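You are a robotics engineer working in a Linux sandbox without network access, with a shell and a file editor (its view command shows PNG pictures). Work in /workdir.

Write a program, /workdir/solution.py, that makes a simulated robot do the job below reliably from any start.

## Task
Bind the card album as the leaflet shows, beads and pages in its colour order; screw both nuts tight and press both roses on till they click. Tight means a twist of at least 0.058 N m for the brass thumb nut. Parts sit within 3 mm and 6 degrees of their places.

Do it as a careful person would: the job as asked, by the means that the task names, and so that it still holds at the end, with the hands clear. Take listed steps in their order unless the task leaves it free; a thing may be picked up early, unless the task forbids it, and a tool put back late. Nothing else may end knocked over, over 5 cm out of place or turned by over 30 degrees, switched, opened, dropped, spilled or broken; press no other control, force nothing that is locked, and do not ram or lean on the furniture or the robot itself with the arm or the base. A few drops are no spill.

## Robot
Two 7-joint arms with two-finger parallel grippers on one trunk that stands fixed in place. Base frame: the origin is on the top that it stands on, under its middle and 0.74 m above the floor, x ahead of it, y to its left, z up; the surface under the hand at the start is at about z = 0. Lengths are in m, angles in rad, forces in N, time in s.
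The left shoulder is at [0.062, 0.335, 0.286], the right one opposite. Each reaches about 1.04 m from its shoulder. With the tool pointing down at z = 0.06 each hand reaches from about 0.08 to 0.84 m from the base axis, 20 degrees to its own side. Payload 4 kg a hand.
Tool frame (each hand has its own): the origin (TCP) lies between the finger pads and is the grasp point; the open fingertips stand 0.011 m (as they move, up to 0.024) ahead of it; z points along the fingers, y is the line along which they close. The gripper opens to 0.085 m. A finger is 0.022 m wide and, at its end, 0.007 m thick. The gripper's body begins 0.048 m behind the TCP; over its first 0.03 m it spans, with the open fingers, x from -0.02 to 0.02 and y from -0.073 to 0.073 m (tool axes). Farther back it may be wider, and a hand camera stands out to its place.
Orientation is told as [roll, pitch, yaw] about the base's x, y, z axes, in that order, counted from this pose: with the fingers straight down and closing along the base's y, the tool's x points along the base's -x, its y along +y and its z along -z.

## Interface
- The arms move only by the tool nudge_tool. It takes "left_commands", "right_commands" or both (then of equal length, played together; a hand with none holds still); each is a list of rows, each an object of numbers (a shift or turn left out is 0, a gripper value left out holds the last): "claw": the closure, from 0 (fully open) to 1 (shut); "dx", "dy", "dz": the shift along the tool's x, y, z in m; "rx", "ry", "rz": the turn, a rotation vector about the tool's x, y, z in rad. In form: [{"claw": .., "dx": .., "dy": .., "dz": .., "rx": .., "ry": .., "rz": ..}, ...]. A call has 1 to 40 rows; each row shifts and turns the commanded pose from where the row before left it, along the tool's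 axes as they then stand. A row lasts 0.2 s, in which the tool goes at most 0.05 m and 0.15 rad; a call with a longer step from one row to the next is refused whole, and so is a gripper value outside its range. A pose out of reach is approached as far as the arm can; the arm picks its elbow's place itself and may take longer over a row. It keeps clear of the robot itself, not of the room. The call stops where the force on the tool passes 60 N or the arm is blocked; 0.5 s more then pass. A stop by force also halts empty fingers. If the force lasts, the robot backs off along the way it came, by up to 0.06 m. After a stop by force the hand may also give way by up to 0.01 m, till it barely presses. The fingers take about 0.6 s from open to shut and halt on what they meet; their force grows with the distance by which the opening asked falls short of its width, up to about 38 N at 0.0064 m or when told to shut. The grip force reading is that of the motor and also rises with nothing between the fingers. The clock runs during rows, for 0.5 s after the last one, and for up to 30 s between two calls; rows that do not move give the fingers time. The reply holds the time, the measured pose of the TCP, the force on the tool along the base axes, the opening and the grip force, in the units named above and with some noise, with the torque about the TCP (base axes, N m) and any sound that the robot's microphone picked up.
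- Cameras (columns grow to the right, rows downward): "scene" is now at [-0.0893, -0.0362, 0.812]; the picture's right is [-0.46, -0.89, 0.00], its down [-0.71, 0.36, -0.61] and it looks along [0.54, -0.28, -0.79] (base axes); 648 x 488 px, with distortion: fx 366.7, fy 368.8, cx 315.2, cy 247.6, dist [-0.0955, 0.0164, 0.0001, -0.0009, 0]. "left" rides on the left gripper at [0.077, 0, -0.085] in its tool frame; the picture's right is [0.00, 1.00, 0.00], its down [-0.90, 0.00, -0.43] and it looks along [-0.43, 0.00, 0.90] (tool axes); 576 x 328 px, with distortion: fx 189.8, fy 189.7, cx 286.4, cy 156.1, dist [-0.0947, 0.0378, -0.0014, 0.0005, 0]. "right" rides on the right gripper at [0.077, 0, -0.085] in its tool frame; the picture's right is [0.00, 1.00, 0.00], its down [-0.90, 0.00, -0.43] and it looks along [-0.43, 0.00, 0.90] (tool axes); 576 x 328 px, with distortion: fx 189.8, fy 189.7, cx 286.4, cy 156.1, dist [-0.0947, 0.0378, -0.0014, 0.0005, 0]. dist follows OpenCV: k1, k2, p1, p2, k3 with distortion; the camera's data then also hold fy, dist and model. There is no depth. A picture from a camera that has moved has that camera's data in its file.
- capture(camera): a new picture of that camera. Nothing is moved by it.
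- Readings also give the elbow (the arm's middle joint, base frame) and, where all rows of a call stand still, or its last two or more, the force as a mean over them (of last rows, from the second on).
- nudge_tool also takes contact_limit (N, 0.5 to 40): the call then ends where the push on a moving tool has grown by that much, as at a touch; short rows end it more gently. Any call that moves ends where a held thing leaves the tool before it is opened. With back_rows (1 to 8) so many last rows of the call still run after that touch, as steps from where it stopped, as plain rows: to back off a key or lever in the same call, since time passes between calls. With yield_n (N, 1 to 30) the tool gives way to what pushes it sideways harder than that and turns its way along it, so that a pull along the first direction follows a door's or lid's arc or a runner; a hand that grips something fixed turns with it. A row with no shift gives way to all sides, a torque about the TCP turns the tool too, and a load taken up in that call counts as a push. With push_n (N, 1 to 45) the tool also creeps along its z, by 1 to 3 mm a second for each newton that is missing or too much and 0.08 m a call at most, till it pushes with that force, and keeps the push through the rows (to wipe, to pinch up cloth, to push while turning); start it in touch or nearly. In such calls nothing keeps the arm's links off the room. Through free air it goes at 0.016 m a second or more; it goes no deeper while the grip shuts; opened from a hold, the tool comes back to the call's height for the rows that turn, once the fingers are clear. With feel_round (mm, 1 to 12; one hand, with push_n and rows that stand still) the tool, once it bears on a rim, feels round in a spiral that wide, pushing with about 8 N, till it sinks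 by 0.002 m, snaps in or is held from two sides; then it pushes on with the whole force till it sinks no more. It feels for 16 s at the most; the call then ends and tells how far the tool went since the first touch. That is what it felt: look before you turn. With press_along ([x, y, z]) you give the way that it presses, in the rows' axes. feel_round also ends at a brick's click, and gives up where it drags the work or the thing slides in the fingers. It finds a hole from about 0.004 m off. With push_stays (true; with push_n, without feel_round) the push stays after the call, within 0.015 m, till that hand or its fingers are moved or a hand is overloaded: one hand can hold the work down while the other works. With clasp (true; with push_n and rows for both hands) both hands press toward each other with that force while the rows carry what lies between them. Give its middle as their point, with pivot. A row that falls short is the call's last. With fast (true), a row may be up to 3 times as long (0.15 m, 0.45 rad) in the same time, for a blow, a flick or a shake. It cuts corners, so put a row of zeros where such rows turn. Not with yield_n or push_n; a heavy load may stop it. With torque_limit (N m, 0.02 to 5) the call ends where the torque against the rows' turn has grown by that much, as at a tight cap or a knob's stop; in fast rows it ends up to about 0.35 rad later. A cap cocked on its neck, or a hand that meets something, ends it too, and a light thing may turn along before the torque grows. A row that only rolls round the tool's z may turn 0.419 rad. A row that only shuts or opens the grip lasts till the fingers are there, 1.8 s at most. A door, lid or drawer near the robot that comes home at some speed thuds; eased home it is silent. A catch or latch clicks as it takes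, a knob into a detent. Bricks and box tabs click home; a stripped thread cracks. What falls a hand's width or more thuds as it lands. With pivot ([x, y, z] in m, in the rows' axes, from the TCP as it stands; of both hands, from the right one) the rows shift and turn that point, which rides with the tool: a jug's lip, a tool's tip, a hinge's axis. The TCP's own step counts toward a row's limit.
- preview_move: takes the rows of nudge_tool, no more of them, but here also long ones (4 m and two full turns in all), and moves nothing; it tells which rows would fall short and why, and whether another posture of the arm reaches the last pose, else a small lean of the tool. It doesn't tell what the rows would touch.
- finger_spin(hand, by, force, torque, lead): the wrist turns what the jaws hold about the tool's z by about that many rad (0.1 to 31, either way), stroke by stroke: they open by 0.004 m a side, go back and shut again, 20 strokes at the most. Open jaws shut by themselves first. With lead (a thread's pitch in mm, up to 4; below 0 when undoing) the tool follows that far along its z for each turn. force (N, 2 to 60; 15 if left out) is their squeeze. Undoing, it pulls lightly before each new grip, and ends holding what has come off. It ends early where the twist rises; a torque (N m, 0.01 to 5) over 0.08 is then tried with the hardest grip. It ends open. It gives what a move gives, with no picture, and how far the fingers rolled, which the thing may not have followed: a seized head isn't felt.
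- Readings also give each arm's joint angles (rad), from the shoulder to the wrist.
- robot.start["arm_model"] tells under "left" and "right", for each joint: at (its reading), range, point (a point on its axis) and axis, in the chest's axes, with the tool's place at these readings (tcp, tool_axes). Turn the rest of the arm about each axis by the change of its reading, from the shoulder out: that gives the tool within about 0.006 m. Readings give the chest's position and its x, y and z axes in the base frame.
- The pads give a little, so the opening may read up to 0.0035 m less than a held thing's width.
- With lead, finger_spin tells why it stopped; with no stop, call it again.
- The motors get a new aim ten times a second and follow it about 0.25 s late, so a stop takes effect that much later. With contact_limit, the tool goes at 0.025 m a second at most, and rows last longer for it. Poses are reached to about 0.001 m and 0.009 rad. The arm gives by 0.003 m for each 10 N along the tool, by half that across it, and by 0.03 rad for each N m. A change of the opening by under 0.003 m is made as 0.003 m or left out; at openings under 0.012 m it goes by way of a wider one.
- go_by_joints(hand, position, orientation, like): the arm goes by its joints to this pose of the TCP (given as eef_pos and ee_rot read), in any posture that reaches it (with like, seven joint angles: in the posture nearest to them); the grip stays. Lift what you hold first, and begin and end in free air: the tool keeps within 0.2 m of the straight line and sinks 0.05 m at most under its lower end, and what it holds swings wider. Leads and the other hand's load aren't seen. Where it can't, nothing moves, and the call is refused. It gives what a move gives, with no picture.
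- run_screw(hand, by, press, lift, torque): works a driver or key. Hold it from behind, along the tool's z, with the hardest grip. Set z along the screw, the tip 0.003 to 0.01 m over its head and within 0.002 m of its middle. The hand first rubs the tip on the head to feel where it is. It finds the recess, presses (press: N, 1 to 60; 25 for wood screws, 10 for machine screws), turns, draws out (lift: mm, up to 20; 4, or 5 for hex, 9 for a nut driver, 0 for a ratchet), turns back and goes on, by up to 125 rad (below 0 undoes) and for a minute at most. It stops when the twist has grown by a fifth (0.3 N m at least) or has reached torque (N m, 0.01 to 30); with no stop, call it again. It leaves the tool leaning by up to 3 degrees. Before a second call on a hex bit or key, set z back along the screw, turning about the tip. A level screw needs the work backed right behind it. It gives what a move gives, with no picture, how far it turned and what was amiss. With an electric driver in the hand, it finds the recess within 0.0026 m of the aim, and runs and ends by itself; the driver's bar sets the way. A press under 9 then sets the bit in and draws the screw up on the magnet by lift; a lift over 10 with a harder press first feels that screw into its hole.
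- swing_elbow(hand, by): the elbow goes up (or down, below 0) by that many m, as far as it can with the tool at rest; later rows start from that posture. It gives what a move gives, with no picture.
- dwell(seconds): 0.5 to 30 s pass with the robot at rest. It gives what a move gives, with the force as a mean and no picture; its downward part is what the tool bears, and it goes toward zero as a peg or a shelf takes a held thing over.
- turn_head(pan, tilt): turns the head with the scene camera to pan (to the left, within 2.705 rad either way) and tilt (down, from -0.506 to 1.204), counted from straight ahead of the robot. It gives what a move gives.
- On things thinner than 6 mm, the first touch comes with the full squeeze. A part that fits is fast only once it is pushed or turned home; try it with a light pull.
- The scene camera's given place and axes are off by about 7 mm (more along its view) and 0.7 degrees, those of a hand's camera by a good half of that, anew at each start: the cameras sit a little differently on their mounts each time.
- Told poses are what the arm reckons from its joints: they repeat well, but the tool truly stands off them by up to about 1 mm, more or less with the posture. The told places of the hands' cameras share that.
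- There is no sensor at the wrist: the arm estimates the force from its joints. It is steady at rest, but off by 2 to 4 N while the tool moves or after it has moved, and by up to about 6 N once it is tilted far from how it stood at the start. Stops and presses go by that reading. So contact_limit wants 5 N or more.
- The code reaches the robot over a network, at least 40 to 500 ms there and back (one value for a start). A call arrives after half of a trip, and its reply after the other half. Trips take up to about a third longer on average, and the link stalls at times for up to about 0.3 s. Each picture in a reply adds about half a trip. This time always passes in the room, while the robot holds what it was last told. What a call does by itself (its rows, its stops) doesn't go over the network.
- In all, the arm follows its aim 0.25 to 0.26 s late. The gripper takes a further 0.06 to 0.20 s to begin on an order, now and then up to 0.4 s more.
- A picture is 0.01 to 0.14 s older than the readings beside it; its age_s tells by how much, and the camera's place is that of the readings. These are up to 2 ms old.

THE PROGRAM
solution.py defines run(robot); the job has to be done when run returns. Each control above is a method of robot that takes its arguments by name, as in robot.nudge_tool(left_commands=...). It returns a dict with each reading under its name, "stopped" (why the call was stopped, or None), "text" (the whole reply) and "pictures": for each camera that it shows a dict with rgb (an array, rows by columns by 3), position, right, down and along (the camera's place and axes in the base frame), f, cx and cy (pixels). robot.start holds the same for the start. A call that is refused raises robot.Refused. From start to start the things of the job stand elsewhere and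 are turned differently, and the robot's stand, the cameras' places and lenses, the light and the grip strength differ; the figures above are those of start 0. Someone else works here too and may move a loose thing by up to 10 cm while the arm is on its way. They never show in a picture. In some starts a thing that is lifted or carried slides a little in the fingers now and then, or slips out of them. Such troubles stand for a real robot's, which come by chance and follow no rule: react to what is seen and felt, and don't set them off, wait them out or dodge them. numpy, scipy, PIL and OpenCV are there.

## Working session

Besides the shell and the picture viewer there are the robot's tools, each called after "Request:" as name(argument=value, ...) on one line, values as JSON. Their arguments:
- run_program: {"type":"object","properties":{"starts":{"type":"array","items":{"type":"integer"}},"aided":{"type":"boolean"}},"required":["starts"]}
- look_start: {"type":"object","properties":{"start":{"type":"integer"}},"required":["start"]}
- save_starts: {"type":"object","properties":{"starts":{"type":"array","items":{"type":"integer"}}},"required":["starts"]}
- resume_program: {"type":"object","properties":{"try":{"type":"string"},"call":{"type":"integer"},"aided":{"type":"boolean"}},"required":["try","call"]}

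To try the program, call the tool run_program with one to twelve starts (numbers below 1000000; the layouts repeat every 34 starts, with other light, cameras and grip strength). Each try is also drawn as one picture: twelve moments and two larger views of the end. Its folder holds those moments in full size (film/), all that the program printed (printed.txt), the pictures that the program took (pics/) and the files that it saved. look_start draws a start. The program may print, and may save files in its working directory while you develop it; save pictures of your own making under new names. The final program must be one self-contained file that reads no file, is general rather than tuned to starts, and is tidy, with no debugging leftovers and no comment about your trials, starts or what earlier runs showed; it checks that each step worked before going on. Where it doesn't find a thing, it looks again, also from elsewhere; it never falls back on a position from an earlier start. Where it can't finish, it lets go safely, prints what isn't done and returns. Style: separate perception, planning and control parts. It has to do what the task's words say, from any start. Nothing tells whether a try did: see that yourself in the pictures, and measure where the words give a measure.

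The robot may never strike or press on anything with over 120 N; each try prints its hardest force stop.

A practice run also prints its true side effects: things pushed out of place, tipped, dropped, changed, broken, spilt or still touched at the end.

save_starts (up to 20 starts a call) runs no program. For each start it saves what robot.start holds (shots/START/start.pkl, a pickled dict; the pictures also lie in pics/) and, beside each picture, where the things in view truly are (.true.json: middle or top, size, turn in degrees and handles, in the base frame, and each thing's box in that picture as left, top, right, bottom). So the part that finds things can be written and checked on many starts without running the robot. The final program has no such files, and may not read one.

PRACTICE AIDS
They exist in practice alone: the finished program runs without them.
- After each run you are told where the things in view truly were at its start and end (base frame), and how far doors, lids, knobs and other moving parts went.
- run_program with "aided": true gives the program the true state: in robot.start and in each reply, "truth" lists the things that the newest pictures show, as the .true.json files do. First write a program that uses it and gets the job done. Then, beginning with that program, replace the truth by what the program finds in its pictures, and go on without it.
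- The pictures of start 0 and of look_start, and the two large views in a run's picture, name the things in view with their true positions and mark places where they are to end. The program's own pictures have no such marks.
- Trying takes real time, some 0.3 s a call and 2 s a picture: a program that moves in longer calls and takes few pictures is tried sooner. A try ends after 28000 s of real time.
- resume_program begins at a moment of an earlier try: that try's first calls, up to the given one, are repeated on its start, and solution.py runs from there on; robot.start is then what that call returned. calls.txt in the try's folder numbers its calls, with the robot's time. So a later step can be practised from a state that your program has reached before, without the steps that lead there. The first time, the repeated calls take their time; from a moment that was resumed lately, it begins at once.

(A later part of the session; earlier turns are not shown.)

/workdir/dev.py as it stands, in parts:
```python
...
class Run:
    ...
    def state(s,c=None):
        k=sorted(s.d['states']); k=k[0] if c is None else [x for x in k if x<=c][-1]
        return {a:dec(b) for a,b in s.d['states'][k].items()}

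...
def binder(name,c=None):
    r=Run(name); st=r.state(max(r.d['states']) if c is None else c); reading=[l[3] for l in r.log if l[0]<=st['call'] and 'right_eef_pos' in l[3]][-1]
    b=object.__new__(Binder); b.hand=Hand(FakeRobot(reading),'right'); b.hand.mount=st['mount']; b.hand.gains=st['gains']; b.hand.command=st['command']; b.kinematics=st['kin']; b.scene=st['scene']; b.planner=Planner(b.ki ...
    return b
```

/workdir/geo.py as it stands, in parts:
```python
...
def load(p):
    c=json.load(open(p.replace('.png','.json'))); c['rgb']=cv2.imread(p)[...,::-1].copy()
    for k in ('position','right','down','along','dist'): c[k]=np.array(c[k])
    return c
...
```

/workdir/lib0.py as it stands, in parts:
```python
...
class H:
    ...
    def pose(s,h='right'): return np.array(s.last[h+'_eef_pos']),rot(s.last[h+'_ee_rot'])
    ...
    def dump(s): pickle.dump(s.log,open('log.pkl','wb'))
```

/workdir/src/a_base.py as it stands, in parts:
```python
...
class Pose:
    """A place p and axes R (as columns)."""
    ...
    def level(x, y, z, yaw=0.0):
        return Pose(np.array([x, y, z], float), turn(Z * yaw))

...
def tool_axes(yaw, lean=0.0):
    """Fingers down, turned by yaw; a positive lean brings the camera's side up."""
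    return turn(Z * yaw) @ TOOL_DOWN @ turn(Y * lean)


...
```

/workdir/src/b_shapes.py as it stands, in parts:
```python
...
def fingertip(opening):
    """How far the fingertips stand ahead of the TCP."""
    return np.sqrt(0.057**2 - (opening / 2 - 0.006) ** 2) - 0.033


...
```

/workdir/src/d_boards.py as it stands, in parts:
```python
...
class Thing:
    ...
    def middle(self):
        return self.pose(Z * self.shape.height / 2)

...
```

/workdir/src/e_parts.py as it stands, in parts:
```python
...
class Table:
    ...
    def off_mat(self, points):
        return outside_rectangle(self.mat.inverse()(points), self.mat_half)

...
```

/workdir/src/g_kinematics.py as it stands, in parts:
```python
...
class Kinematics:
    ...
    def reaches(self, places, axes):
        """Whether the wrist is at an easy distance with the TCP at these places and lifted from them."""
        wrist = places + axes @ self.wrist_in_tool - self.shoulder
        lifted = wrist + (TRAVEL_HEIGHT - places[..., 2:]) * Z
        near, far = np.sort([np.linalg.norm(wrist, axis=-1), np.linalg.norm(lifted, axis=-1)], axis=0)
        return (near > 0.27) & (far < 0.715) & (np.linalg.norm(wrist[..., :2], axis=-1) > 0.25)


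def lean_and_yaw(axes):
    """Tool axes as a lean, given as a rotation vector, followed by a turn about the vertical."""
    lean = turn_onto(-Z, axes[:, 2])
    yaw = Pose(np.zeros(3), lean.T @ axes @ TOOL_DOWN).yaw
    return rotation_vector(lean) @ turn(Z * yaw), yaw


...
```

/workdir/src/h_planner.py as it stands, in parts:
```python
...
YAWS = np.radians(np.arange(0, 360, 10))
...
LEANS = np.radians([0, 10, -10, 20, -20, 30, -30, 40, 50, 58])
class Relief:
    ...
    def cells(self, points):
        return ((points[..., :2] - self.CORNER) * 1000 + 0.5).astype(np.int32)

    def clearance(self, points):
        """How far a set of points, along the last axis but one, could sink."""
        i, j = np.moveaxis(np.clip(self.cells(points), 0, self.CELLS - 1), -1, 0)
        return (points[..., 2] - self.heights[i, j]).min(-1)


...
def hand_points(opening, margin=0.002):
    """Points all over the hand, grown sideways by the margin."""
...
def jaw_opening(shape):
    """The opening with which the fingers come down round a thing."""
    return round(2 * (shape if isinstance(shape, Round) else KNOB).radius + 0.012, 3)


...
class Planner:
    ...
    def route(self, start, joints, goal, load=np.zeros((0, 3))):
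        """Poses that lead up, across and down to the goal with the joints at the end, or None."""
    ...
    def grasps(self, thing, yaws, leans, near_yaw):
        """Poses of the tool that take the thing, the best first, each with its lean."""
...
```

```bash
cd /workdir && cat src/e_parts.py src/i_hand.py
```

```text
# ======================================================================================
# Perception: mat, leaflet and small parts
# ======================================================================================

SHEET_LEAN, SHEET_HALF_WIDTH, SHEET_LENGTH = 0.52, 0.215, 0.33
PANEL_COLUMNS, PANEL_ROWS = np.linspace(-0.207, 0.207, 6), np.linspace(0.277, 0.007, 4)
DARK_GRAIN = np.array([0.025, -0.025])  # from the wood's usual shade to the middle of its range
PRINTED_HUES = {"yellow page": 48, "green page": 110, "blue page": 210, "purple page": 275}


def disc(radius):
    return cv2.getStructuringElement(cv2.MORPH_ELLIPSE, (2 * radius + 1,) * 2)


@dataclass(frozen=True)
class Table:
    """The mat, the table's right edge, and the colours of both."""

    mat: Pose
    mat_half: np.ndarray
    right_edge: float
    shades: tuple

    def off_mat(self, points):
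        return outside_rectangle(self.mat.inverse()(points), self.mat_half)

    def ground(self, points):
        return np.where(self.off_mat(points) < 0, MAT_TOP, 0.0)

    def strangeness(self, rgb):
        """How far colours are from those of the mat and the bare top."""
        shade = chroma(rgb)
        return np.minimum(*(np.linalg.norm(shade - known, axis=-1) for known in self.shades))


def find_table(views, boards):
    grounds = [GroundMap(view, MAT_TOP, 0.0015, steepest=0.9) for view in views]
    bodies = [body for board in boards for body in board.bodies(0.004)]
    points, shades = [], []
    for ground in grounds:
        shade = chroma(ground.rgb)
        green = (shade[..., 0] < -0.1) & (shade[..., 1] < 0) & ground.seen & ~ground.behind(bodies)
        green = cv2.morphologyEx(green.astype(np.uint8), cv2.MORPH_OPEN, np.ones((9, 9))) > 0
        points.append(ground.points[green])
        shades.append(shade[green])
    if sum(map(len, points)) < 10000:
        return None
    centre, size, degrees = cv2.minAreaRect(np.vstack(points)[:, :2].copy())
    quarters = int(np.round(degrees / 90))
    mat, half = Pose.level(*centre, 0.0, np.radians(degrees - 90 * quarters)), np.roll(size, quarters) / 2 + 0.001

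    def colours_along(points):
        return np.median(np.vstack([view.colours(points)[view.sees(points)] for view in views]), 0)

    xs = np.linspace(-0.3, 0.3, 80)
    wood = chroma(colours_along(mat(lattice(xs, [-half[1] - 0.008, half[1] + 0.008], [0.0]))))
    ys = centre[1] - half[1] - np.arange(0.008, 0.07, 0.002)
    profile = np.array([colours_along(lattice(centre[0] + xs, [y], [0.0])).sum() for y in ys])
    edge = ys[1:-1][np.argmax(profile[:-2] - profile[2:])]
    return Table(mat, half, edge, (np.median(np.vstack(shades), 0), wood + DARK_GRAIN))


def on_sheet(across, up):
    """Points of the leaflet's sheet, in a level frame at the middle of its lower edge."""
    return lattice(across, up) @ [[1, 0, 0], [0, np.sin(SHEET_LEAN), np.cos(SHEET_LEAN)]]


def find_leaflet(view, table):
    """The pose at which the lines between the leaflet's panels fall on dark lines of the picture."""
    grey = view.rgb.mean(2)
    darkness = 1 - grey / (cv2.morphologyEx(grey, cv2.MORPH_CLOSE, np.ones((5, 5))) + 1)
    lines = np.minimum(darkness / 0.08, 1) * view.clear
    grid = np.vstack([on_sheet(PANEL_COLUMNS, np.linspace(0.015, 0.27, 18)),
                      on_sheet(np.linspace(-0.2, 0.2, 28), PANEL_ROWS)])
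    beside = np.vstack([on_sheet(PANEL_COLUMNS[[0, -1]] + [-0.004, 0.004], np.linspace(0.015, 0.27, 18)),
                        on_sheet(np.linspace(-0.2, 0.2, 28), PANEL_ROWS[1:] + 0.005)])
    best, score = table.mat.shifted(Y * (table.mat_half[1] + 0.04)), 0.0
    for along, across, spin, step in ((0.2, 0.05, 0.12, 0.003), (0.004, 0.004, 0.02, 0.001)):
        shifts = lattice(np.arange(-along, along, step), np.arange(-across, across, step), [0.0])
        centre, score = best, -1.0
        for yaw in np.arange(-spin, spin, 5 * step):
            pose = centre @ Pose.level(0, 0, 0, yaw)
            on, off = (view.sample(lines, view.project(np.float32(pose(points) + shifts[:, None])))
                       .mean(1) for points in (grid, beside))
            if (on - off).max() > score:
                best, score = pose.shifted(shifts[(on - off).argmax()]), (on - off).max()
    return best, score


def read_leaflet(view, leaflet):
    """The beads and pages of panels 2 to 10, from the lowest up, or None if they are unclear."""

    def patch(number, across, down):
        row, column = divmod(number - 1, 5)
        return view.colours(leaflet(on_sheet(PANEL_COLUMNS[column] + np.linspace(*across, 30),
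                                             PANEL_ROWS[row] - np.linspace(*down, 30))))

    order = []
    for number in range(2, 11):
        paper = np.median(patch(number, (0.025, 0.045), (0.005, 0.018)), 0)
        if number % 2 == 0:
            redness = np.median(chroma(200 * patch(number, (0.065, 0.076), (0.005, 0.015)) / paper)[:, 0])
            order.append("pink bead" if redness > 0.35 else "white bead" if abs(redness) < 0.2 else None)
        else:
            colours = 200 * patch(number, (0.008, 0.03), (0.028, 0.052)) / paper
            hue, saturation, _ = cv2.cvtColor(np.float32([colours]), cv2.COLOR_RGB2HSV)[0].T
            hue = np.radians(hue[saturation >= np.percentile(saturation, 75)])
            order.append(max(PRINTED_HUES, key=lambda name: np.cos(hue - np.radians(PRINTED_HUES[name])).sum()))
    return order if None not in order and sorted(order[1::2]) == sorted(PRINTED_HUES) else None


def name_part(colours, radius, width):
    """What a patch of these colours and this size is; glare may have bleached most of it."""
    red, blue = chroma(colours).T
    if np.percentile(blue, 35) < -0.38:
        return "nut"
    if np.percentile(red + blue, 97) > 0.06 and radius < 0.014:
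        return "pink bead"
    return "rose" if width > 0.0245 else "white bead"


def name_bead(view, pose):
    """A bead's name by the colour of its flank, which glare leaves alone."""
    normals = ring(1.0) @ pose.R.T
    normals = normals[np.argsort(-normals @ (view.camera.p - pose.p))[:6]]
    points = np.vstack([pose(Z * share * BEAD.height) + BEAD.radius * normals for share in (0.4, 0.55, 0.7)])
    note("flank", np.median(chroma(view.colours(points)), 0))
    return "pink bead" if np.median(chroma(view.colours(points)).sum(1)) > 0.12 else "white bead"


def find_parts(view, table, covered, cell=0.001, reach=24):
    """The beads, nuts and roses in a picture, each taken to lie flat; none are sought behind covered."""
    ground = GroundMap(view, 0.012, cell, steepest=0.95)
    bare = ground.seen & ~ground.behind(covered)
    strange = (table.strangeness(ground.rgb) > 0.15) & bare & (ground.rgb.max(2) > 25)
    solid = cv2.morphologyEx(binary_fill_holes(strange).astype(np.uint8), cv2.MORPH_OPEN, disc(3))
    depth = cv2.GaussianBlur(cv2.distanceTransform(solid, cv2.DIST_L2, 5), (0, 0), 1) * cell
    patches = cv2.connectedComponents(solid)[1]
    parts = []
    for index in peaks(depth, 0.0035, 15):
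        window = tuple(slice(max(0, i - reach), i + reach + 1) for i in index)
        points, colours = ground.points[window], ground.rgb[window]
        radius = depth[index] + cell
        beyond = np.linalg.norm(points - ground.points[index], axis=2) - radius
        patch = (beyond < 0.005) & (patches[window] == patches[index])
        area, own = patch.sum() * cell**2, colours[patch & strange[window]]
        whole = ground.seen[window][beyond < 0.002].all() and 0 < min(index)
        if area < 0.00011 or radius > 0.018 or not whole or nearest(parts, ground.points[index], 0.014):
            continue
        around = chroma(colours[(np.abs(beyond - 0.007) < 0.002) & ground.seen[window]])
        if np.mean(np.linalg.norm(around - np.median(chroma(own), 0), axis=1) < 0.07) < 0.25:
            centre = points[patch].mean(0)
            width = np.ptp(points[patch] @ unit(np.cross(centre - ground.eye, Z))) + cell
            parts.append(Thing(name_part(own, radius, width), Pose.level(*centre[:2], table.ground(centre)),
                               1 / np.linalg.norm(centre - ground.eye)))
    return parts


def resting_pose(shape, axis, seen_at, eye, table):
    """The pose of a round part that rests with this axis, its middle on the eye's ray through seen_at."""
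    sine = np.linalg.norm(axis[:2])
    ground = MAT_TOP if table.off_mat(seen_at) < (-0.004 if sine else 0.004) else 0.0
    middle = along_ray(eye, seen_at, ground + shape.radius * sine + shape.height / 2 * abs(axis[2]))
    return Pose(middle - axis * shape.height / 2, turn_onto(Z, axis) if sine or axis[2] > 0 else turn(X * np.pi))


def tipped_axes(place, table):
    """The axes that a round part may have there if it is on its rim, or leaning on the mat."""
    ways = ring(1.0, count=12) @ table.mat.R.T
    axes = list(ways)
    if -0.004 < table.off_mat(place) < 0.016:
        outward = max(ways[::3], key=lambda way: table.off_mat(place + 0.005 * way))
        axes += [np.sin(tilt) * outward + np.cos(tilt) * Z for tilt in np.radians([15, 25, 35, 45, 55, 70])]
    return axes


def socket_credit(view, shape, pose):
    """Where the pose turns a socket to the camera: above 0 if the picture is dark there, below 0 if it isn't."""
    if not shape.socket or unit(view.camera.p - pose.p) @ pose.R[:, 2] > -0.5:
        return 0.0
    inside, around = (view.colours(pose(ring(share * shape.socket))).mean(1) for share in (0.5, 2.0))
    return np.clip(2 * (0.68 - np.percentile(inside, 25) / np.median(around)), -0.3, 0.2)


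def fit_part(view, part, table, expected=Z):
    """A round part with its axis, from a close picture; a nut or rose on its rim tends to the expected one."""
    shape, shifts = part.shape, lattice(*[np.linspace(-0.0045, 0.0045, 9)] * 2, [0.0])
    patch = view.silhouette(part.bodies(0.006)) & (table.strangeness(view.rgb) > 0.15)

    def likeness(pose):
        own = view.silhouette([pose(shape.hull())])
        overlap = (own & patch).sum() / max(1, (own | patch).sum())
        return overlap / 2 + 0.08 * bool(shape.socket) * min(0.0, pose.R[:2, 2] @ expected[:2])

    def guess(axis):
        return best_shift(view, shape, resting_pose(shape, axis, part.middle, view.camera.p, table), shifts)

    def fitted(pose, tilt):
        return fit_pose([view], shape, pose, slack(0.003, 0.0003, tilt, 0), (2.5, 1.5))

    def credit(pose):
        edges, middle = support([view], shape, pose), pose(Z * shape.height / 2)
        score = edges + likeness(pose) + socket_credit(view, shape, pose)
        if pose.tilt > 0.01:
            return score
        if middle[2] < (MAT_TOP + shape.height) / 2 and table.off_mat(middle) < shape.radius - 0.002:
            return score - 0.3  # it would stand in the mat
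        if shape is ROSE and edges < 0.72 and steepness(view, middle) < 0.55:
            return score - 0.15  # from above, a level rose shows a crisp circle
        return score + 0.08

    level = [guess(axis)[1] for axis in ([Z, -Z] if shape.socket else [Z])]
    tipped = sorted(map(guess, tipped_axes(part.middle, table)), key=lambda guess: -guess[0] - likeness(guess[1]))
    return Thing(part.kind, max([fitted(pose, 0.0) for pose in level] + [fitted(pose, 0.1) for _, pose in tipped[:3]],
                                key=credit))


# ======================================================================================
# Control: one hand
# ======================================================================================

FULL_OPENING = 0.085
TOUCH = 6.0  # N
NUT_TORQUE = 0.08  # N m; 0.058 counts as tight
NUT_PITCH = 1.0  # mm
LONGEST_SPIN = 5.7  # rad in one call, which keeps the calls short


class Hand:
    """Moves a hand by rows, and keeps track of the pose that it was told to take."""

    def __init__(self, robot, side):
        self.robot, self.side, self.reading = robot, side, robot.start
        self.command = self.pose
        self.mount, self.gains = np.zeros(6), np.ones(3, np.float32)
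        self.heard = ""

    def read(self, name):
        return np.array(self.reading[f"{self.side}_{name}"])

    @property
    def pose(self):
        return Pose(self.read("eef_pos"), Rotation.from_euler("xyz", self.read("ee_rot")).as_matrix() @ TOOL_DOWN)

    @property
    def joints(self):
        return self.read("joint angles")

    @property
    def opening(self):
        return float(self.read("gripper_width"))

    def call(self, control, aim=None, **arguments):
        """Runs a control of the robot; returns why it stopped early or was refused, if it was."""
        try:
            self.reading = getattr(self.robot, control)(**arguments)
        except self.robot.Refused as refusal:
            note("REFUSED", control, refusal)
            self.reading = {**self.robot.dwell(seconds=0.5), "stopped": f"refused: {refusal}"}
        self.heard += f" {self.reading.get('heard', '')}"
        pose = self.pose
        arrived = aim is not None and not self.reading["stopped"] and (
            np.linalg.norm(aim.p - pose.p) < 0.003 and np.linalg.norm(rotation_vector(aim.R.T @ pose.R)) < 0.02)
        self.command = aim.shifted(0.3 * (pose.p - aim.p)) if arrived else pose
        return self.reading["stopped"]

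    def follow(self, poses, opening=None, rest=1, **options):
        """Goes through the poses, a row each, and then stands still for some rows."""
        poses = list(poses) + [poses[-1] if poses else self.command] * rest
        for first in range(0, len(poses), 40):
            batch, rows = poses[first:first + 40], []
            for before, after in zip([poses[first - 1] if first else self.command] + batch, batch):
                step = before.inverse() @ after
                rows.append(dict(zip(("dx", "dy", "dz", "rx", "ry", "rz"),
                                     np.r_[step.p, rotation_vector(step.R)].tolist())))
            if opening is not None:
                rows[0]["claw"] = float(np.clip(1 - opening / FULL_OPENING, 0, 1))
            stopped = self.call("nudge_tool", batch[-1], **{f"{self.side}_commands": rows}, **options)
            if stopped:
                return stopped
        return None

    def take_posture(self, pose, joints):
        """Goes by the joints to this pose, in the posture nearest to these angles; returns whether it did."""
        orientation = Rotation.from_matrix(pose.R @ TOOL_DOWN).as_euler("xyz")
        return not self.call("go_by_joints", pose, hand=self.side, position=pose.p.tolist(),
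                             orientation=orientation.tolist(), like=joints.tolist())

    def move(self, goal, step=ROW_SHIFT, **options):
        return self.follow(line(self.command, goal, step=step), **options)

    def rise(self, height, **options):
        """Goes straight up or down till the TCP is at this height."""
        return self.move(self.command.shifted(Z * (height - self.pose.p[2])), **options)

    def lower_gently(self, height, force=TOUCH):
        return self.rise(height, step=0.004, rest=0, contact_limit=force)

    def press_down(self, height, force):
        """Goes down to this height, on through stops by force for as long as it gets further."""
        before = np.inf
        while height + 0.0025 < self.pose.p[2] < before - 0.0015:
            before = self.pose.p[2]
            self.lower_gently(height, force)
        return self.pose.p[2] < height + 0.0035

    def circle_down(self, start, end, radius=0.0008):
        """Goes down between these heights in small circles, so that a bore finds its way over a step."""
        centre, heights = self.command, np.arange(start, end, -0.0002)
        circling = [centre.at_height(height).shifted(radius * turn(Z * 1.1 * row) @ X)
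                    for row, height in enumerate(heights)]
        return self.follow(circling + [centre.at_height(end)])

    def approach(self, goal, points=np.zeros((1, 3)), tolerance=0.0007):
        """Comes down to the goal, and again with a better aim if these tool points stand beside their places."""
        aim = goal
        self.move(aim)
        for _ in range(3):
            error = (goal(points) - self.pose(points)) * [1, 1, 0]
            if np.linalg.norm(error, axis=1).max() < tolerance:
                break
            aim = aim.shifted(0.5 * error.mean(0))
            self.follow([aim.shifted(0.005 * Z), aim])

    def twist(self, angle):
        """Screws the nut between the jaws on by this angle at most, and opens; returns whether it came tight."""
        centre, calls = self.command.p, int(np.ceil(angle / LONGEST_SPIN))
        for _ in range(calls):
            stopped = self.call("finger_spin", hand=self.side, by=angle / calls, force=15, torque=NUT_TORQUE,
                                lead=NUT_PITCH)
            note("twist", angle / calls, self.reading.get("fingers rolled"), self.reading.get("strokes"), stopped, self.heard.strip(), (self.pose.p - centre) * 1e3, self.opening)
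            self.set_opening(jaw_opening(NUT))
            if stopped:
                return "twist" in stopped
            self.move(Pose(centre, self.command.R).at_height(self.command.p[2]))
        return False

    def set_opening(self, opening):
        self.follow([], opening, rest=2)

    def look(self):
        picture = self.robot.capture(camera=self.side)["pictures"][self.side]
        return View(picture, self.pose, self.opening, self.mount, self.gains)
```

View /workdir/runs/025_start547/film.png

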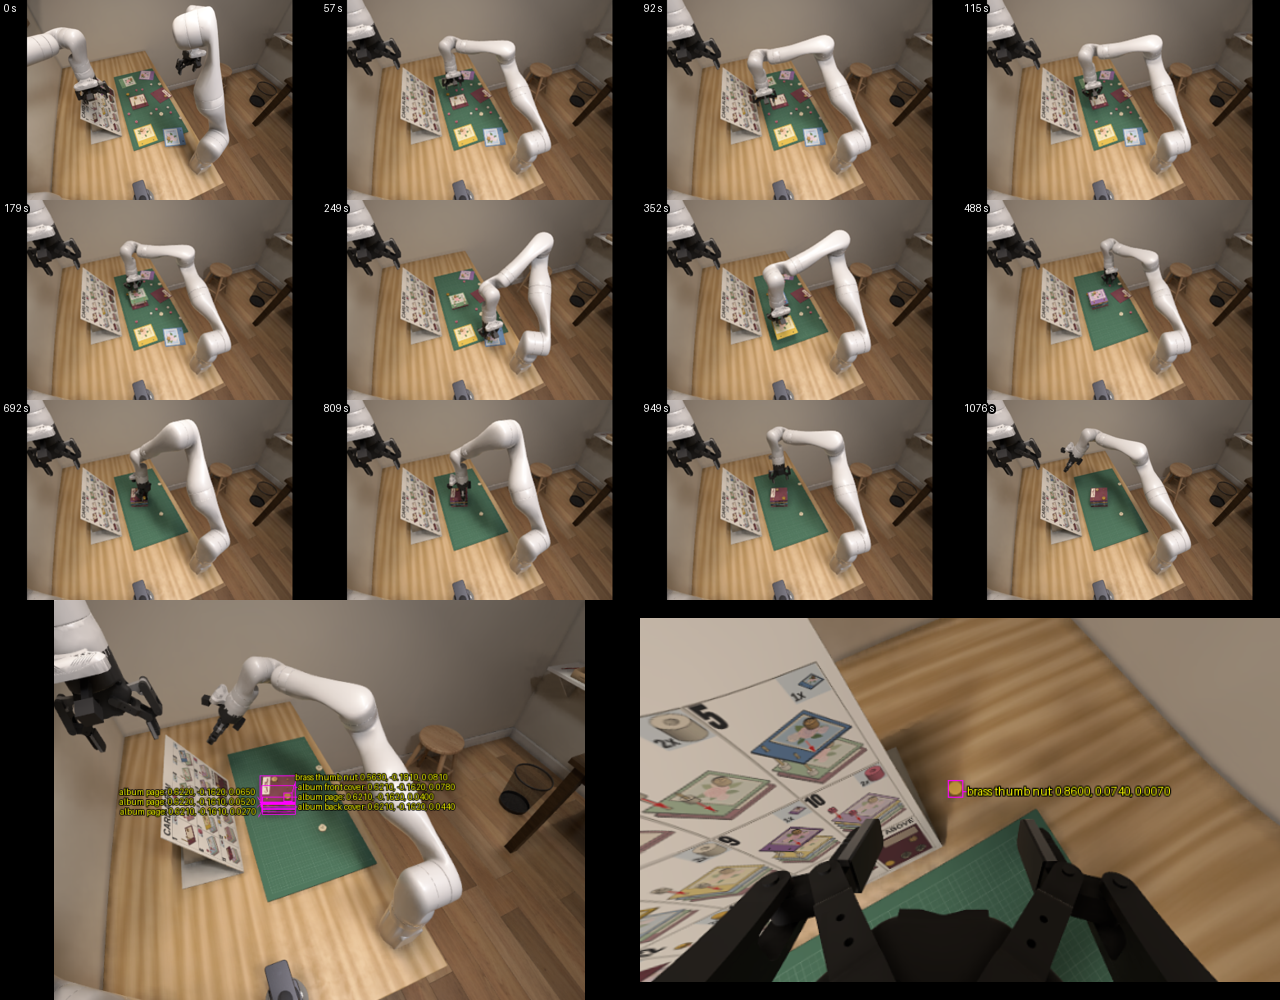

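```bash
cd /workdir && ls shots/3 shots/3/pics; python - <<'E'
import json,glob
for L in (3,7):
    seen={}
    for f in glob.glob(f'shots/{L}/pics/*.true.json'):
        d=json.load(open(f))
        for t in (d if isinstance(d,list) else d.get('things',d)):
            seen[(t['name'],tuple(round(x,2) for x in (t.get('middle') or t.get('top'))))]=t.get('middle') or t.get('top')
    print(L); [print('  ',k[0],v) for k,v in sorted(seen.items())]
E
```

```text
shots/3:
pics
start.pkl

shots/3/pics:
000_left.json
000_left.png
000_left.true.json
000_right.json
000_right.png
000_right.true.json
000_scene.json
000_scene.png
000_scene.true.jsonTraceback (most recent call last):
  File "<stdin>", line 7, in <module>
TypeError: 'NoneType' object is not iterable
```

```bash
cd /workdir && cat > t25.py <<'E'
from dev import *
def tryit(b,t):
    b.scene.loose.append(t); t0=time.time()
    G=b.planner.grasps(t,YAWS,LEANS,b.scene.album.pose.yaw)
    ok=[i for i,g in enumerate(G) if b.route(g[0])]
    print(t.kind,t.middle,'grasps',len(G),'routable',len(ok),ok[:10],'%.1fs'%(time.time()-t0))
    for g in G[:6]: print('    ',np.degrees(lean_and_yaw(g[0].R)[1]).round(),np.degrees(g[1]).round(),g[0].p)
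    print('  reach', sum(bool(b.kinematics.reaches(t.middle-0.022*tool_axes(y,l)[:,2],tool_axes(y,l))) for y in YAWS for l in LEANS))
    b.scene.loose.remove(t)
b=binder('020_start411'); print(b.scene.table.mat.p,b.scene.table.mat_half,b.scene.table.right_edge,b.scene.leaflet.p,b.scene.leaflet.yaw,b.hand.joints)
b.scene.loose=[]
tryit(b,Thing('nut',Pose.level(.86,.075,0)))
b=binder('022_start483'); print(b.scene.table.mat.p,b.scene.table.mat_half,b.scene.table.right_edge,b.scene.leaflet.p,b.scene.leaflet.yaw,b.hand.joints)
for t in b.scene.loose: print(t.kind,t.middle)
b.scene.loose=[t for t in b.scene.loose if np.linalg.norm(t.middle[:2]-[.824,-.39])>.02]
tryit(b,Thing('white bead',Pose.level(.8244,-.39,0)))
print(b.scene.table.off_mat(np.array([.8244,-.39,0])))
E
python t25.py
```

```text
[ 0.6091 -0.2008  0.    ] [0.3502 0.1788] -0.41360298156738284 [0.5861 0.0171 0.    ] -0.05795331249084335 [-0.339  1.23  -1.464  1.501  1.222  1.496  2.018]
nut [0.86   0.075  0.0065] grasps 0 routable 0 [] 0.0s
  reach 22
[ 0.5554 -0.1989  0.    ] [0.3504 0.1796] -0.4144761259555817 [0.5414 0.0167 0.    ] 0.02134610624921823 [-0.773  0.569 -1.176  1.772  0.567  1.19  -2.142]
purple page [ 0.8298 -0.2778  0.0072]
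front cover [ 0.554  -0.3092  0.0076]
nut [ 0.5103 -0.022   0.0125]
pink bead [ 0.6407 -0.3673  0.011 ]
white bead [ 0.8214 -0.3867  0.005 ]
rose [ 0.7361 -0.3243  0.014 ]
nut [ 0.7292 -0.0596  0.0125]
rose [ 0.4175 -0.3621  0.014 ]
pink bead [ 0.3585 -0.3566  0.011 ]
white bead [ 0.8244 -0.39    0.005 ] grasps 0 routable 0 [] 0.1s
  reach 86
0.007832875974969122
```

```bash
cd /workdir && head -c 900 shots/3/pics/000_scene.true.json; python - <<'E'
import json,glob
import numpy as np
rows=[]
for L in range(34):
    seen={}
    for f in glob.glob(f'shots/{L}/pics/*.true.json'):
        d=json.load(open(f))
        T=d if isinstance(d,list) else d.get('things')
        for t in T:
            p=t.get('middle') or t.get('top') or t.get('centre') 
            if p is None:
                p=[v for k,v in t.items() if isinstance(v,list) and len(v)==3][0]
            seen[(t['name'],tuple(round(x,2) for x in p))]=p
    for k,v in seen.items(): rows.append((L,k[0],v))
for r in rows:
    if r[0] in (3,7): print(r)
E
```

```text
{"time_s": 0.0, "things": [{"name": "album back cover", "centre": [0.61, -0.15, 0.044], "size": [0.125, 0.12, 0.077], "yaw": 0.0, "tilt": 0, "foot_top_z": [0.006, 0.083], "box": [287, 211, 334, 249]}, {"name": "spacer bead", "centre": [0.442, -0.088, 0.011], "size": [0.017, 0.017, 0.01], "yaw": -51.0, "tilt": 0, "foot_top_z": [0.006, 0.016], "box": [297, 274, 304, 281]}, {"name": "spacer bead", "centre": [0.725, -0.165, 0.011], "size": [0.017, 0.017, 0.01], "yaw": -159.0, "tilt": 0, "foot_top_z": [0.006, 0.016]}, {"name": "album page", "centre": [0.853, -0.122, 0.012], "size": [0.125, 0.12, 0.012], "yaw": -85.0, "tilt": 0, "foot_top_z": [0.006, 0.019], "box": [266, 164, 310, 194]}, {"name": "spacer bead", "centre": [0.747, -0.297, 0.011], "size": [0.017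, 0.017, 0.01], "yaw": -12.0, "tilt": 0, "foot_top_z": [0.006, 0.016]}, {"name": "spacer bead", "centre": [0.367, -0.372, 0.011], "size":(3, 'album back cover', [0.61, -0.15, 0.044])
(3, 'spacer bead', [0.442, -0.088, 0.011])
(3, 'spacer bead', [0.725, -0.165, 0.011])
(3, 'album page', [0.853, -0.122, 0.012])
(3, 'spacer bead', [0.747, -0.297, 0.011])
(3, 'spacer bead', [0.367, -0.372, 0.011])
(3, 'album page', [0.261, -0.277, 0.012])
(3, 'spacer bead', [0.521, -0.056, 0.011])
(3, 'spacer bead', [0.716, -0.212, 0.011])
(3, 'album page', [0.335, -0.115, 0.012])
(3, 'spacer bead', [0.472, -0.201, 0.011])
(3, 'spacer bead', [0.48, -0.33, 0.011])
(3, 'album page', [0.879, -0.302, 0.012])
(3, 'spacer bead', [0.493, -0.248, 0.011])
(3, 'spacer bead', [0.432, -0.331, 0.011])
(3, 'album front cover', [0.615, -0.333, 0.013])
(7, 'album back cover', [0.556, -0.148, 0.044])
(7, 'spacer bead', [0.668, -0.031, 0.011])
(7, 'spacer bead', [0.666, -0.217, 0.011])
(7, 'album page', [0.876, -0.07, 0.012])
(7, 'spacer bead', [0.67, -0.331, 0.011])
(7, 'spacer bead', [0.451, -0.197, 0.011])
(7, 'album page', [0.215, -0.318, 0.012])
(7, 'spacer bead', [0.57, -0.058, 0.011])
(7, 'spacer bead', [0.641, -0.366, 0.011])
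(7, 'album page', [0.282, -0.11, 0.012])
(7, 'spacer bead', [0.464, -0.389, 0.008])
(7, 'spacer bead', [0.825, -0.388, 0.008])
(7, 'album page', [0.83, -0.277, 0.012])
(7, 'spacer bead', [0.652, -0.261, 0.011])
(7, 'spacer bead', [0.359, -0.356, 0.011])
(7, 'album front cover', [0.554, -0.308, 0.013])
```

```bash
cd /workdir && cat > t26.py <<'E'
from dev import *
import os
for n in sorted(glob.glob('runs/*')):
    n=os.path.basename(n)
    if not os.path.exists(f'runs/{n}/dev.pkl'): continue
    s=int(n.split('start')[1])
    if s%34 not in (3,7): continue
    try:
        r=Run(n); st=r.state()
    except Exception as e: print(n,e); continue
    sc=st['scene']
    print(n,s%34,[(t.kind,t.middle[:2].round(3).tolist()) for t in sc.loose if t.kind in('nut','rose')])
E
python t26.py; ls runs | tr '\n' ' '
```

```text
002_start1 004_start0 005_start1 005_start12 006_start16 006_start2 006_start25 006_start31 006_start33 006_start7 007_start0 007_start31 008_start105 008_start106 008_start107 008_start108 008_start110 008_start111 008_start112 008_start113 008_start115 008_start116 008_start117 008_start119 009_start0 010_start0 011_start0 011_start117 012_start117 013_start117 014_start200 014_start201 014_start202 014_start203 014_start204 014_start205 014_start206 014_start207 014_start208 014_start209 014_start210 014_start211 015_start1 015_start13 015_start5 015_start6 015_start8 015_start9 016_start0 016_start1 016_start10 016_start12 016_start14 016_start16 016_start17 016_start20 016_start23 016_start24 016_start7 016_start9 017_start305 017_start317 017_start319 017_start320 017_start324 017_start325 017_start327 017_start328 017_start332 017_start333 017_start334 017_start335 018_start311 018_start317 018_start319 018_start320 018_start324 018_start325 018_start327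 018_start328 018_start332 018_start333 018_start334 018_start335 019_start342 019_start345 019_start351 019_start353 019_start358 019_start359 019_start361 019_start362 019_start366 019_start367 019_start368 019_start369 020_start411 020_start412 020_start420 020_start422 020_start423 020_start428 020_start430 020_start433 020_start438 020_start439 020_start440 020_start441 021_start411 021_start412 021_start420 021_start422 021_start423 021_start428 021_start430 021_start433 021_start438 021_start439 021_start440 021_start441 022_start476 022_start477 022_start480 022_start482 022_start483 022_start484 022_start485 022_start486 022_start492 022_start493 022_start499 022_start500 023_start477 023_start500 024_start438 024_start482 024_start500 025_start547 025_start548 025_start551 025_start556 025_start558 025_start559 025_start564 025_start568 025_start569 025_start574 025_start576 025_start577 Traceback (most recent call last):
  File "/workdir/t26.py", line 12, in <module>
    print(n,s%34,[(t.kind,t.middle[:2].round(3).tolist()) for t in sc.loose if t.kind in('nut','rose')])
                                                                   ^^^^^^^^
AttributeError: 'NoneType' object has no attribute 'loose'
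```

```bash
cd /workdir && sed -i "s/    sc=st\['scene'\]/    sc=st['scene']\n    if sc is None: continue/" t26.py && python t26.py
```

```text
014_start207 3 [('nut', [0.86, 0.07]), ('nut', [0.703, -0.09]), ('rose', [0.73, -0.362]), ('rose', [0.446, -0.266])]
014_start211 7 [('rose', [0.735, -0.322]), ('nut', [0.726, -0.056]), ('rose', [0.417, -0.359]), ('nut', [0.509, -0.02])]
016_start7 7 [('rose', [0.736, -0.324]), ('rose', [0.418, -0.361]), ('nut', [0.51, -0.022]), ('rose', [0.771, 0.071])]
020_start411 3 [('nut', [0.86, 0.066]), ('nut', [0.702, -0.09]), ('rose', [0.728, -0.363]), ('rose', [0.445, -0.266])]
021_start411 3 [('nut', [0.859, 0.066]), ('rose', [0.728, -0.363]), ('rose', [0.444, -0.266])]
022_start483 7 [('rose', [0.736, -0.324]), ('nut', [0.728, -0.058]), ('rose', [0.418, -0.362]), ('nut', [0.51, -0.022])]
```

```bash
cd /workdir && cat > t27.py <<'E'
from dev import *
import os
out={}
for n in sorted(glob.glob('runs/*'),reverse=True):
    n=os.path.basename(n)
    if not os.path.exists(f'runs/{n}/dev.pkl'): continue
    L=int(n.split('start')[1])%34
    try:
        r=Run(n); k=sorted(r.d['states'])[0]; st=r.d['states'][k]
        if st['scene'] is None or k>30: continue
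        reading=[l[3] for l in r.log if l[0]<=st['call'] and 'right_eef_pos' in l[3]][-1]
        out.setdefault(L,[]).append((n,st,{k:v for k,v in reading.items() if k.startswith('right')}))
    except Exception as e: print(n,e); continue
pickle.dump(out,open('layouts.pkl','wb'))
for L in range(34): print(L,[(x[0],len(x[1]['scene'][2]['loose'])) for x in out.get(L,[])])
E
python t27.py
```

```text
0 [('014_start204', 19), ('011_start0', 19), ('009_start0', 19), ('007_start0', 19)]
1 [('023_start477', 19), ('022_start477', 19), ('014_start205', 19)]
2 [('019_start342', 19), ('014_start206', 19)]
3 [('020_start411', 19), ('014_start207', 19)]
4 [('025_start548', 19), ('022_start480', 19), ('020_start412', 19), ('014_start208', 19)]
5 [('019_start345', 19), ('018_start311', 19), ('014_start209', 19)]
6 [('024_start482', 19), ('022_start482', 19), ('014_start210', 19)]
7 [('022_start483', 19), ('014_start211', 19)]
8 [('022_start484', 19)]
9 [('022_start485', 19)]
10 [('022_start486', 19)]
11 [('018_start317', 19)]
12 [('025_start556', 19), ('020_start420', 19)]
13 [('019_start353', 19), ('018_start319', 19)]
14 [('025_start558', 19), ('020_start422', 19), ('018_start320', 19)]
15 [('025_start559', 19), ('020_start423', 19), ('011_start117', 19)]
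16 [('022_start492', 19)]
17 [('022_start493', 19)]
18 [('018_start324', 19)]
19 [('019_start359', 19), ('018_start325', 19)]
20 [('025_start564', 19), ('020_start428', 19)]
21 [('019_start361', 19), ('018_start327', 19)]
22 [('019_start362', 19), ('018_start328', 19)]
23 [('022_start499', 19)]
24 [('025_start568', 19), ('024_start500', 19)]
25 [('025_start569', 19), ('020_start433', 19)]
26 [('019_start366', 19), ('018_start332', 19)]
27 [('018_start333', 19)]
28 [('019_start368', 19), ('018_start334', 19)]
29 [('019_start369', 19), ('018_start335', 19)]
30 [('025_start574', 19), ('024_start438', 19), ('014_start200', 19)]
31 [('014_start201', 19), ('007_start31', 19)]
32 [('025_start576', 19), ('020_start440', 19), ('014_start202', 19)]
33 [('025_start577', 19), ('020_start441', 19), ('014_start203', 19)]
```

```bash
cd /workdir && cat > t28.py <<'E'
from dev import *
def detail(b,thing):
    self=b.planner
    handle, pose = thing.handle
    b.scene.loose.append(thing)
    relief, opening = self.relief(thing), jaw_opening(thing.shape)
    core = pose(np.linspace(0.05, 0.95, 8)[:, None] * Z * handle.shoulder)
    middle, tip = core.mean(0), fingertip(2 * handle.radius)
    tight = np.vstack([hand_points(opening), hand_points(round(2 * handle.radius, 3))[:80]])
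    for lean in np.radians([0,10,20,30,40,50,58,65,-10,-20,-30,-40]):
        row=[]
        for yaw in YAWS:
            axes = tool_axes(yaw, lean)
            if not self.kinematics.reaches(middle - tip * axes[:, 2], axes): continue
            offsets = np.arange(-0.009, 0.0091, 0.003)
            places = middle - tip * axes[:, 2] + offsets[:, None] * tool_axes(yaw)[:, 0]
            room = relief.clearance(places[:, None] + tight @ axes.T)
            P=places[room.argmax()]+tight@axes.T; i,j=relief.cells(P).T; w=np.argmin(P[:,2]-relief.heights[i,j])
            row.append('%d:%.0f(z%.0f)'%(np.degrees(yaw),room.max()*1e3,tight[w,2]*1e3))
        print(np.degrees(lean).round(),' '.join(row))
b=binder('020_start411'); b.scene.loose=[]; print(b.kinematics.wrist_in_tool,b.kinematics.shoulder,[np.linalg.norm(b.kinematics.points[i]-b.kinematics.points[j]) for i,j in ((1,3),(3,5))],b.kinematics.limits.T)
detail(b,Thing('nut',Pose.level(.86,.075,0)))
b=binder('022_start483')
b.scene.loose=[t for t in b.scene.loose if np.linalg.norm(t.middle[:2]-[.824,-.39])>.02]
detail(b,Thing('white bead',Pose.level(.8244,-.39,0)))
E
python t28.py; python - <<'E'
import json
for t in json.load(open('/workdir/shots/7/pics/000_scene.true.json'))['things']:
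    if 'bead' in t['name']: print(t)
E
```

```text
[-0.     -0.     -0.3095] [ 0.0645 -0.3271  0.2859] [np.float64(0.42088947608334243), np.float64(0.3144359168342166)] [[-3.0543 -2.1991 -3.0543  0.0349 -3.0543 -2.042  -3.0543]
 [ 3.0543  2.1991  3.0543  2.5307  3.0543  2.042   3.0543]]
0.0 
10.0 
20.0 
30.0 
40.0 180:-203(z-45) 190:-180(z-20) 200:-164(z-20) 210:-141(z-20) 220:-125(z-20) 230:-113(z3)
50.0 170:-238(z-45) 180:-214(z-45) 190:-190(z-45) 200:-163(z-20) 210:-147(z-20) 220:-126(z-20) 230:-104(z-20) 239:-86(z-7)
58.0 170:-248(z-45) 180:-224(z-45) 190:-200(z-45) 200:-170(z-20) 210:-146(z-20) 220:-130(z-20) 230:-107(z-20) 239:-90(z-7)
65.0 170:-249(z-45) 180:-233(z-45) 190:-209(z-45) 200:-177(z-45) 210:-152(z-20) 220:-136(z-20) 230:-112(z-20) 239:-90(z3)
-10.0 
-20.0 
-30.0 
-40.0 0:-224(z-75) 10:-180(z-20) 20:-164(z-20) 29:-141(z-20) 40:-125(z-20) 50:-113(z3)
0.0 
10.0 
20.0 130:-5(z23) 140:-5(z23) 150:-5(z23) 160:-5(z23) 170:-5(z23) 180:-5(z23) 190:-5(z23) 200:-5(z23) 210:-5(z23) 220:-3(z23)
30.0 119:-7(z23) 130:-7(z23) 140:-7(z23) 150:-7(z23) 160:-7(z23) 170:-7(z23) 180:-7(z23) 190:-7(z23) 200:-7(z23) 210:-7(z23) 220:-4(z23) 230:-2(z-293)
40.0 110:-9(z23) 119:-9(z23) 130:-9(z23) 140:-9(z23) 150:-9(z23) 160:-9(z23) 170:-9(z23) 180:-9(z23) 190:-9(z23) 200:-9(z23) 210:-9(z23) 220:-5(z-293) 230:-3(z-227) 239:-3(z-293)
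50.0 110:-11(z23) 119:-11(z23) 130:-11(z23) 140:-11(z23) 150:-11(z23) 160:-11(z23) 170:-11(z23) 180:-11(z23) 190:-11(z23) 200:-11(z23) 210:-11(z-360) 220:-11(z-293) 230:-5(z-227) 239:-5(z-227)
58.0 110:-12(z23) 119:-12(z23) 130:-12(z23) 140:-12(z23) 150:-12(z23) 160:-12(z23) 170:-12(z23) 180:-12(z23) 190:-12(z23) 200:-12(z23) 210:-12(z-293) 220:-12(z-227) 230:-6(z-227) 239:-6(z-227)
65.0 110:-10(z17) 119:-13(z24) 130:-13(z23) 140:-13(z-75) 150:-13(z23) 160:-13(z23) 170:-13(z23) 180:-13(z23) 190:-13(z23) 200:-13(z23) 210:-13(z-293) 220:-13(z-227) 230:-7(z-227) 239:-7(z-227)
-10.0 
-20.0 0:-5(z24) 10:-5(z23) 20:-5(z23) 29:-5(z23) 40:-3(z23) 310:-5(z24) 320:-5(z24) 330:-5(z24) 340:-5(z24) 350:-5(z24)
-30.0 0:-8(z24) 10:-7(z23) 20:-7(z23) 29:-7(z23) 40:-4(z23) 50:-2(z-293) 300:-7(z23) 310:-7(z23) 320:-7(z23) 330:-8(z24) 340:-8(z24) 350:-8(z24)
-40.0 0:-9(z24) 10:-9(z23) 20:-9(z23) 29:-9(z23) 40:-5(z-293) 50:-3(z-293) 59:-3(z-293) 290:-9(z23) 300:-9(z23) 310:-9(z23) 320:-9(z23) 330:-9(z23) 340:-9(z23) 350:-9(z24)
{'name': 'spacer bead', 'centre': [0.668, -0.031, 0.011], 'size': [0.017, 0.017, 0.01], 'yaw': 132.0, 'tilt': 0, 'foot_top_z': [0.006, 0.016], 'box': [223, 180, 229, 187]}
{'name': 'spacer bead', 'centre': [0.666, -0.217, 0.011], 'size': [0.017, 0.017, 0.01], 'yaw': 55.0, 'tilt': 0, 'foot_top_z': [0.006, 0.016], 'box': [286, 165, 292, 171]}
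{'name': 'spacer bead', 'centre': [0.67, -0.331, 0.011], 'size': [0.017, 0.017, 0.01], 'yaw': -100.0, 'tilt': 0, 'foot_top_z': [0.006, 0.016], 'box': [322, 155, 327, 162]}
{'name': 'spacer bead', 'centre': [0.451, -0.197, 0.011], 'size': [0.017, 0.017, 0.01], 'yaw': 172.0, 'tilt': 0, 'foot_top_z': [0.006, 0.016], 'box': [302, 223, 309, 231]}
{'name': 'spacer bead', 'centre': [0.57, -0.058, 0.011], 'size': [0.017, 0.017, 0.01], 'yaw': -159.0, 'tilt': 0, 'foot_top_z': [0.006, 0.016], 'box': [240, 202, 247, 210]}
{'name': 'spacer bead', 'centre': [0.641, -0.366, 0.011], 'size': [0.017, 0.017, 0.01], 'yaw': 28.0, 'tilt': 0, 'foot_top_z': [0.006, 0.016], 'box': [337, 159, 342, 166]}
{'name': 'spacer bead', 'centre': [0.464, -0.389, 0.008], 'size': [0.017, 0.017, 0.01], 'yaw': -6.0, 'tilt': 90, 'foot_top_z': [-0.003, 0.019], 'box': [368, 202, 373, 209]}
{'name': 'spacer bead', 'centre': [0.825, -0.388, 0.008], 'size': [0.017, 0.017, 0.01], 'yaw': 179.0, 'tilt': 27, 'foot_top_z': [0.0, 0.017]}
{'name': 'spacer bead', 'centre': [0.652, -0.261, 0.011], 'size': [0.017, 0.017, 0.01], 'yaw': 10.0, 'tilt': 0, 'foot_top_z': [0.006, 0.016], 'box': [302, 165, 308, 171]}
{'name': 'spacer bead', 'centre': [0.359, -0.356, 0.011], 'size': [0.017, 0.017, 0.01], 'yaw': -96.0, 'tilt': 0, 'foot_top_z': [0.006, 0.016], 'box': [372, 234, 379, 242]}
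```

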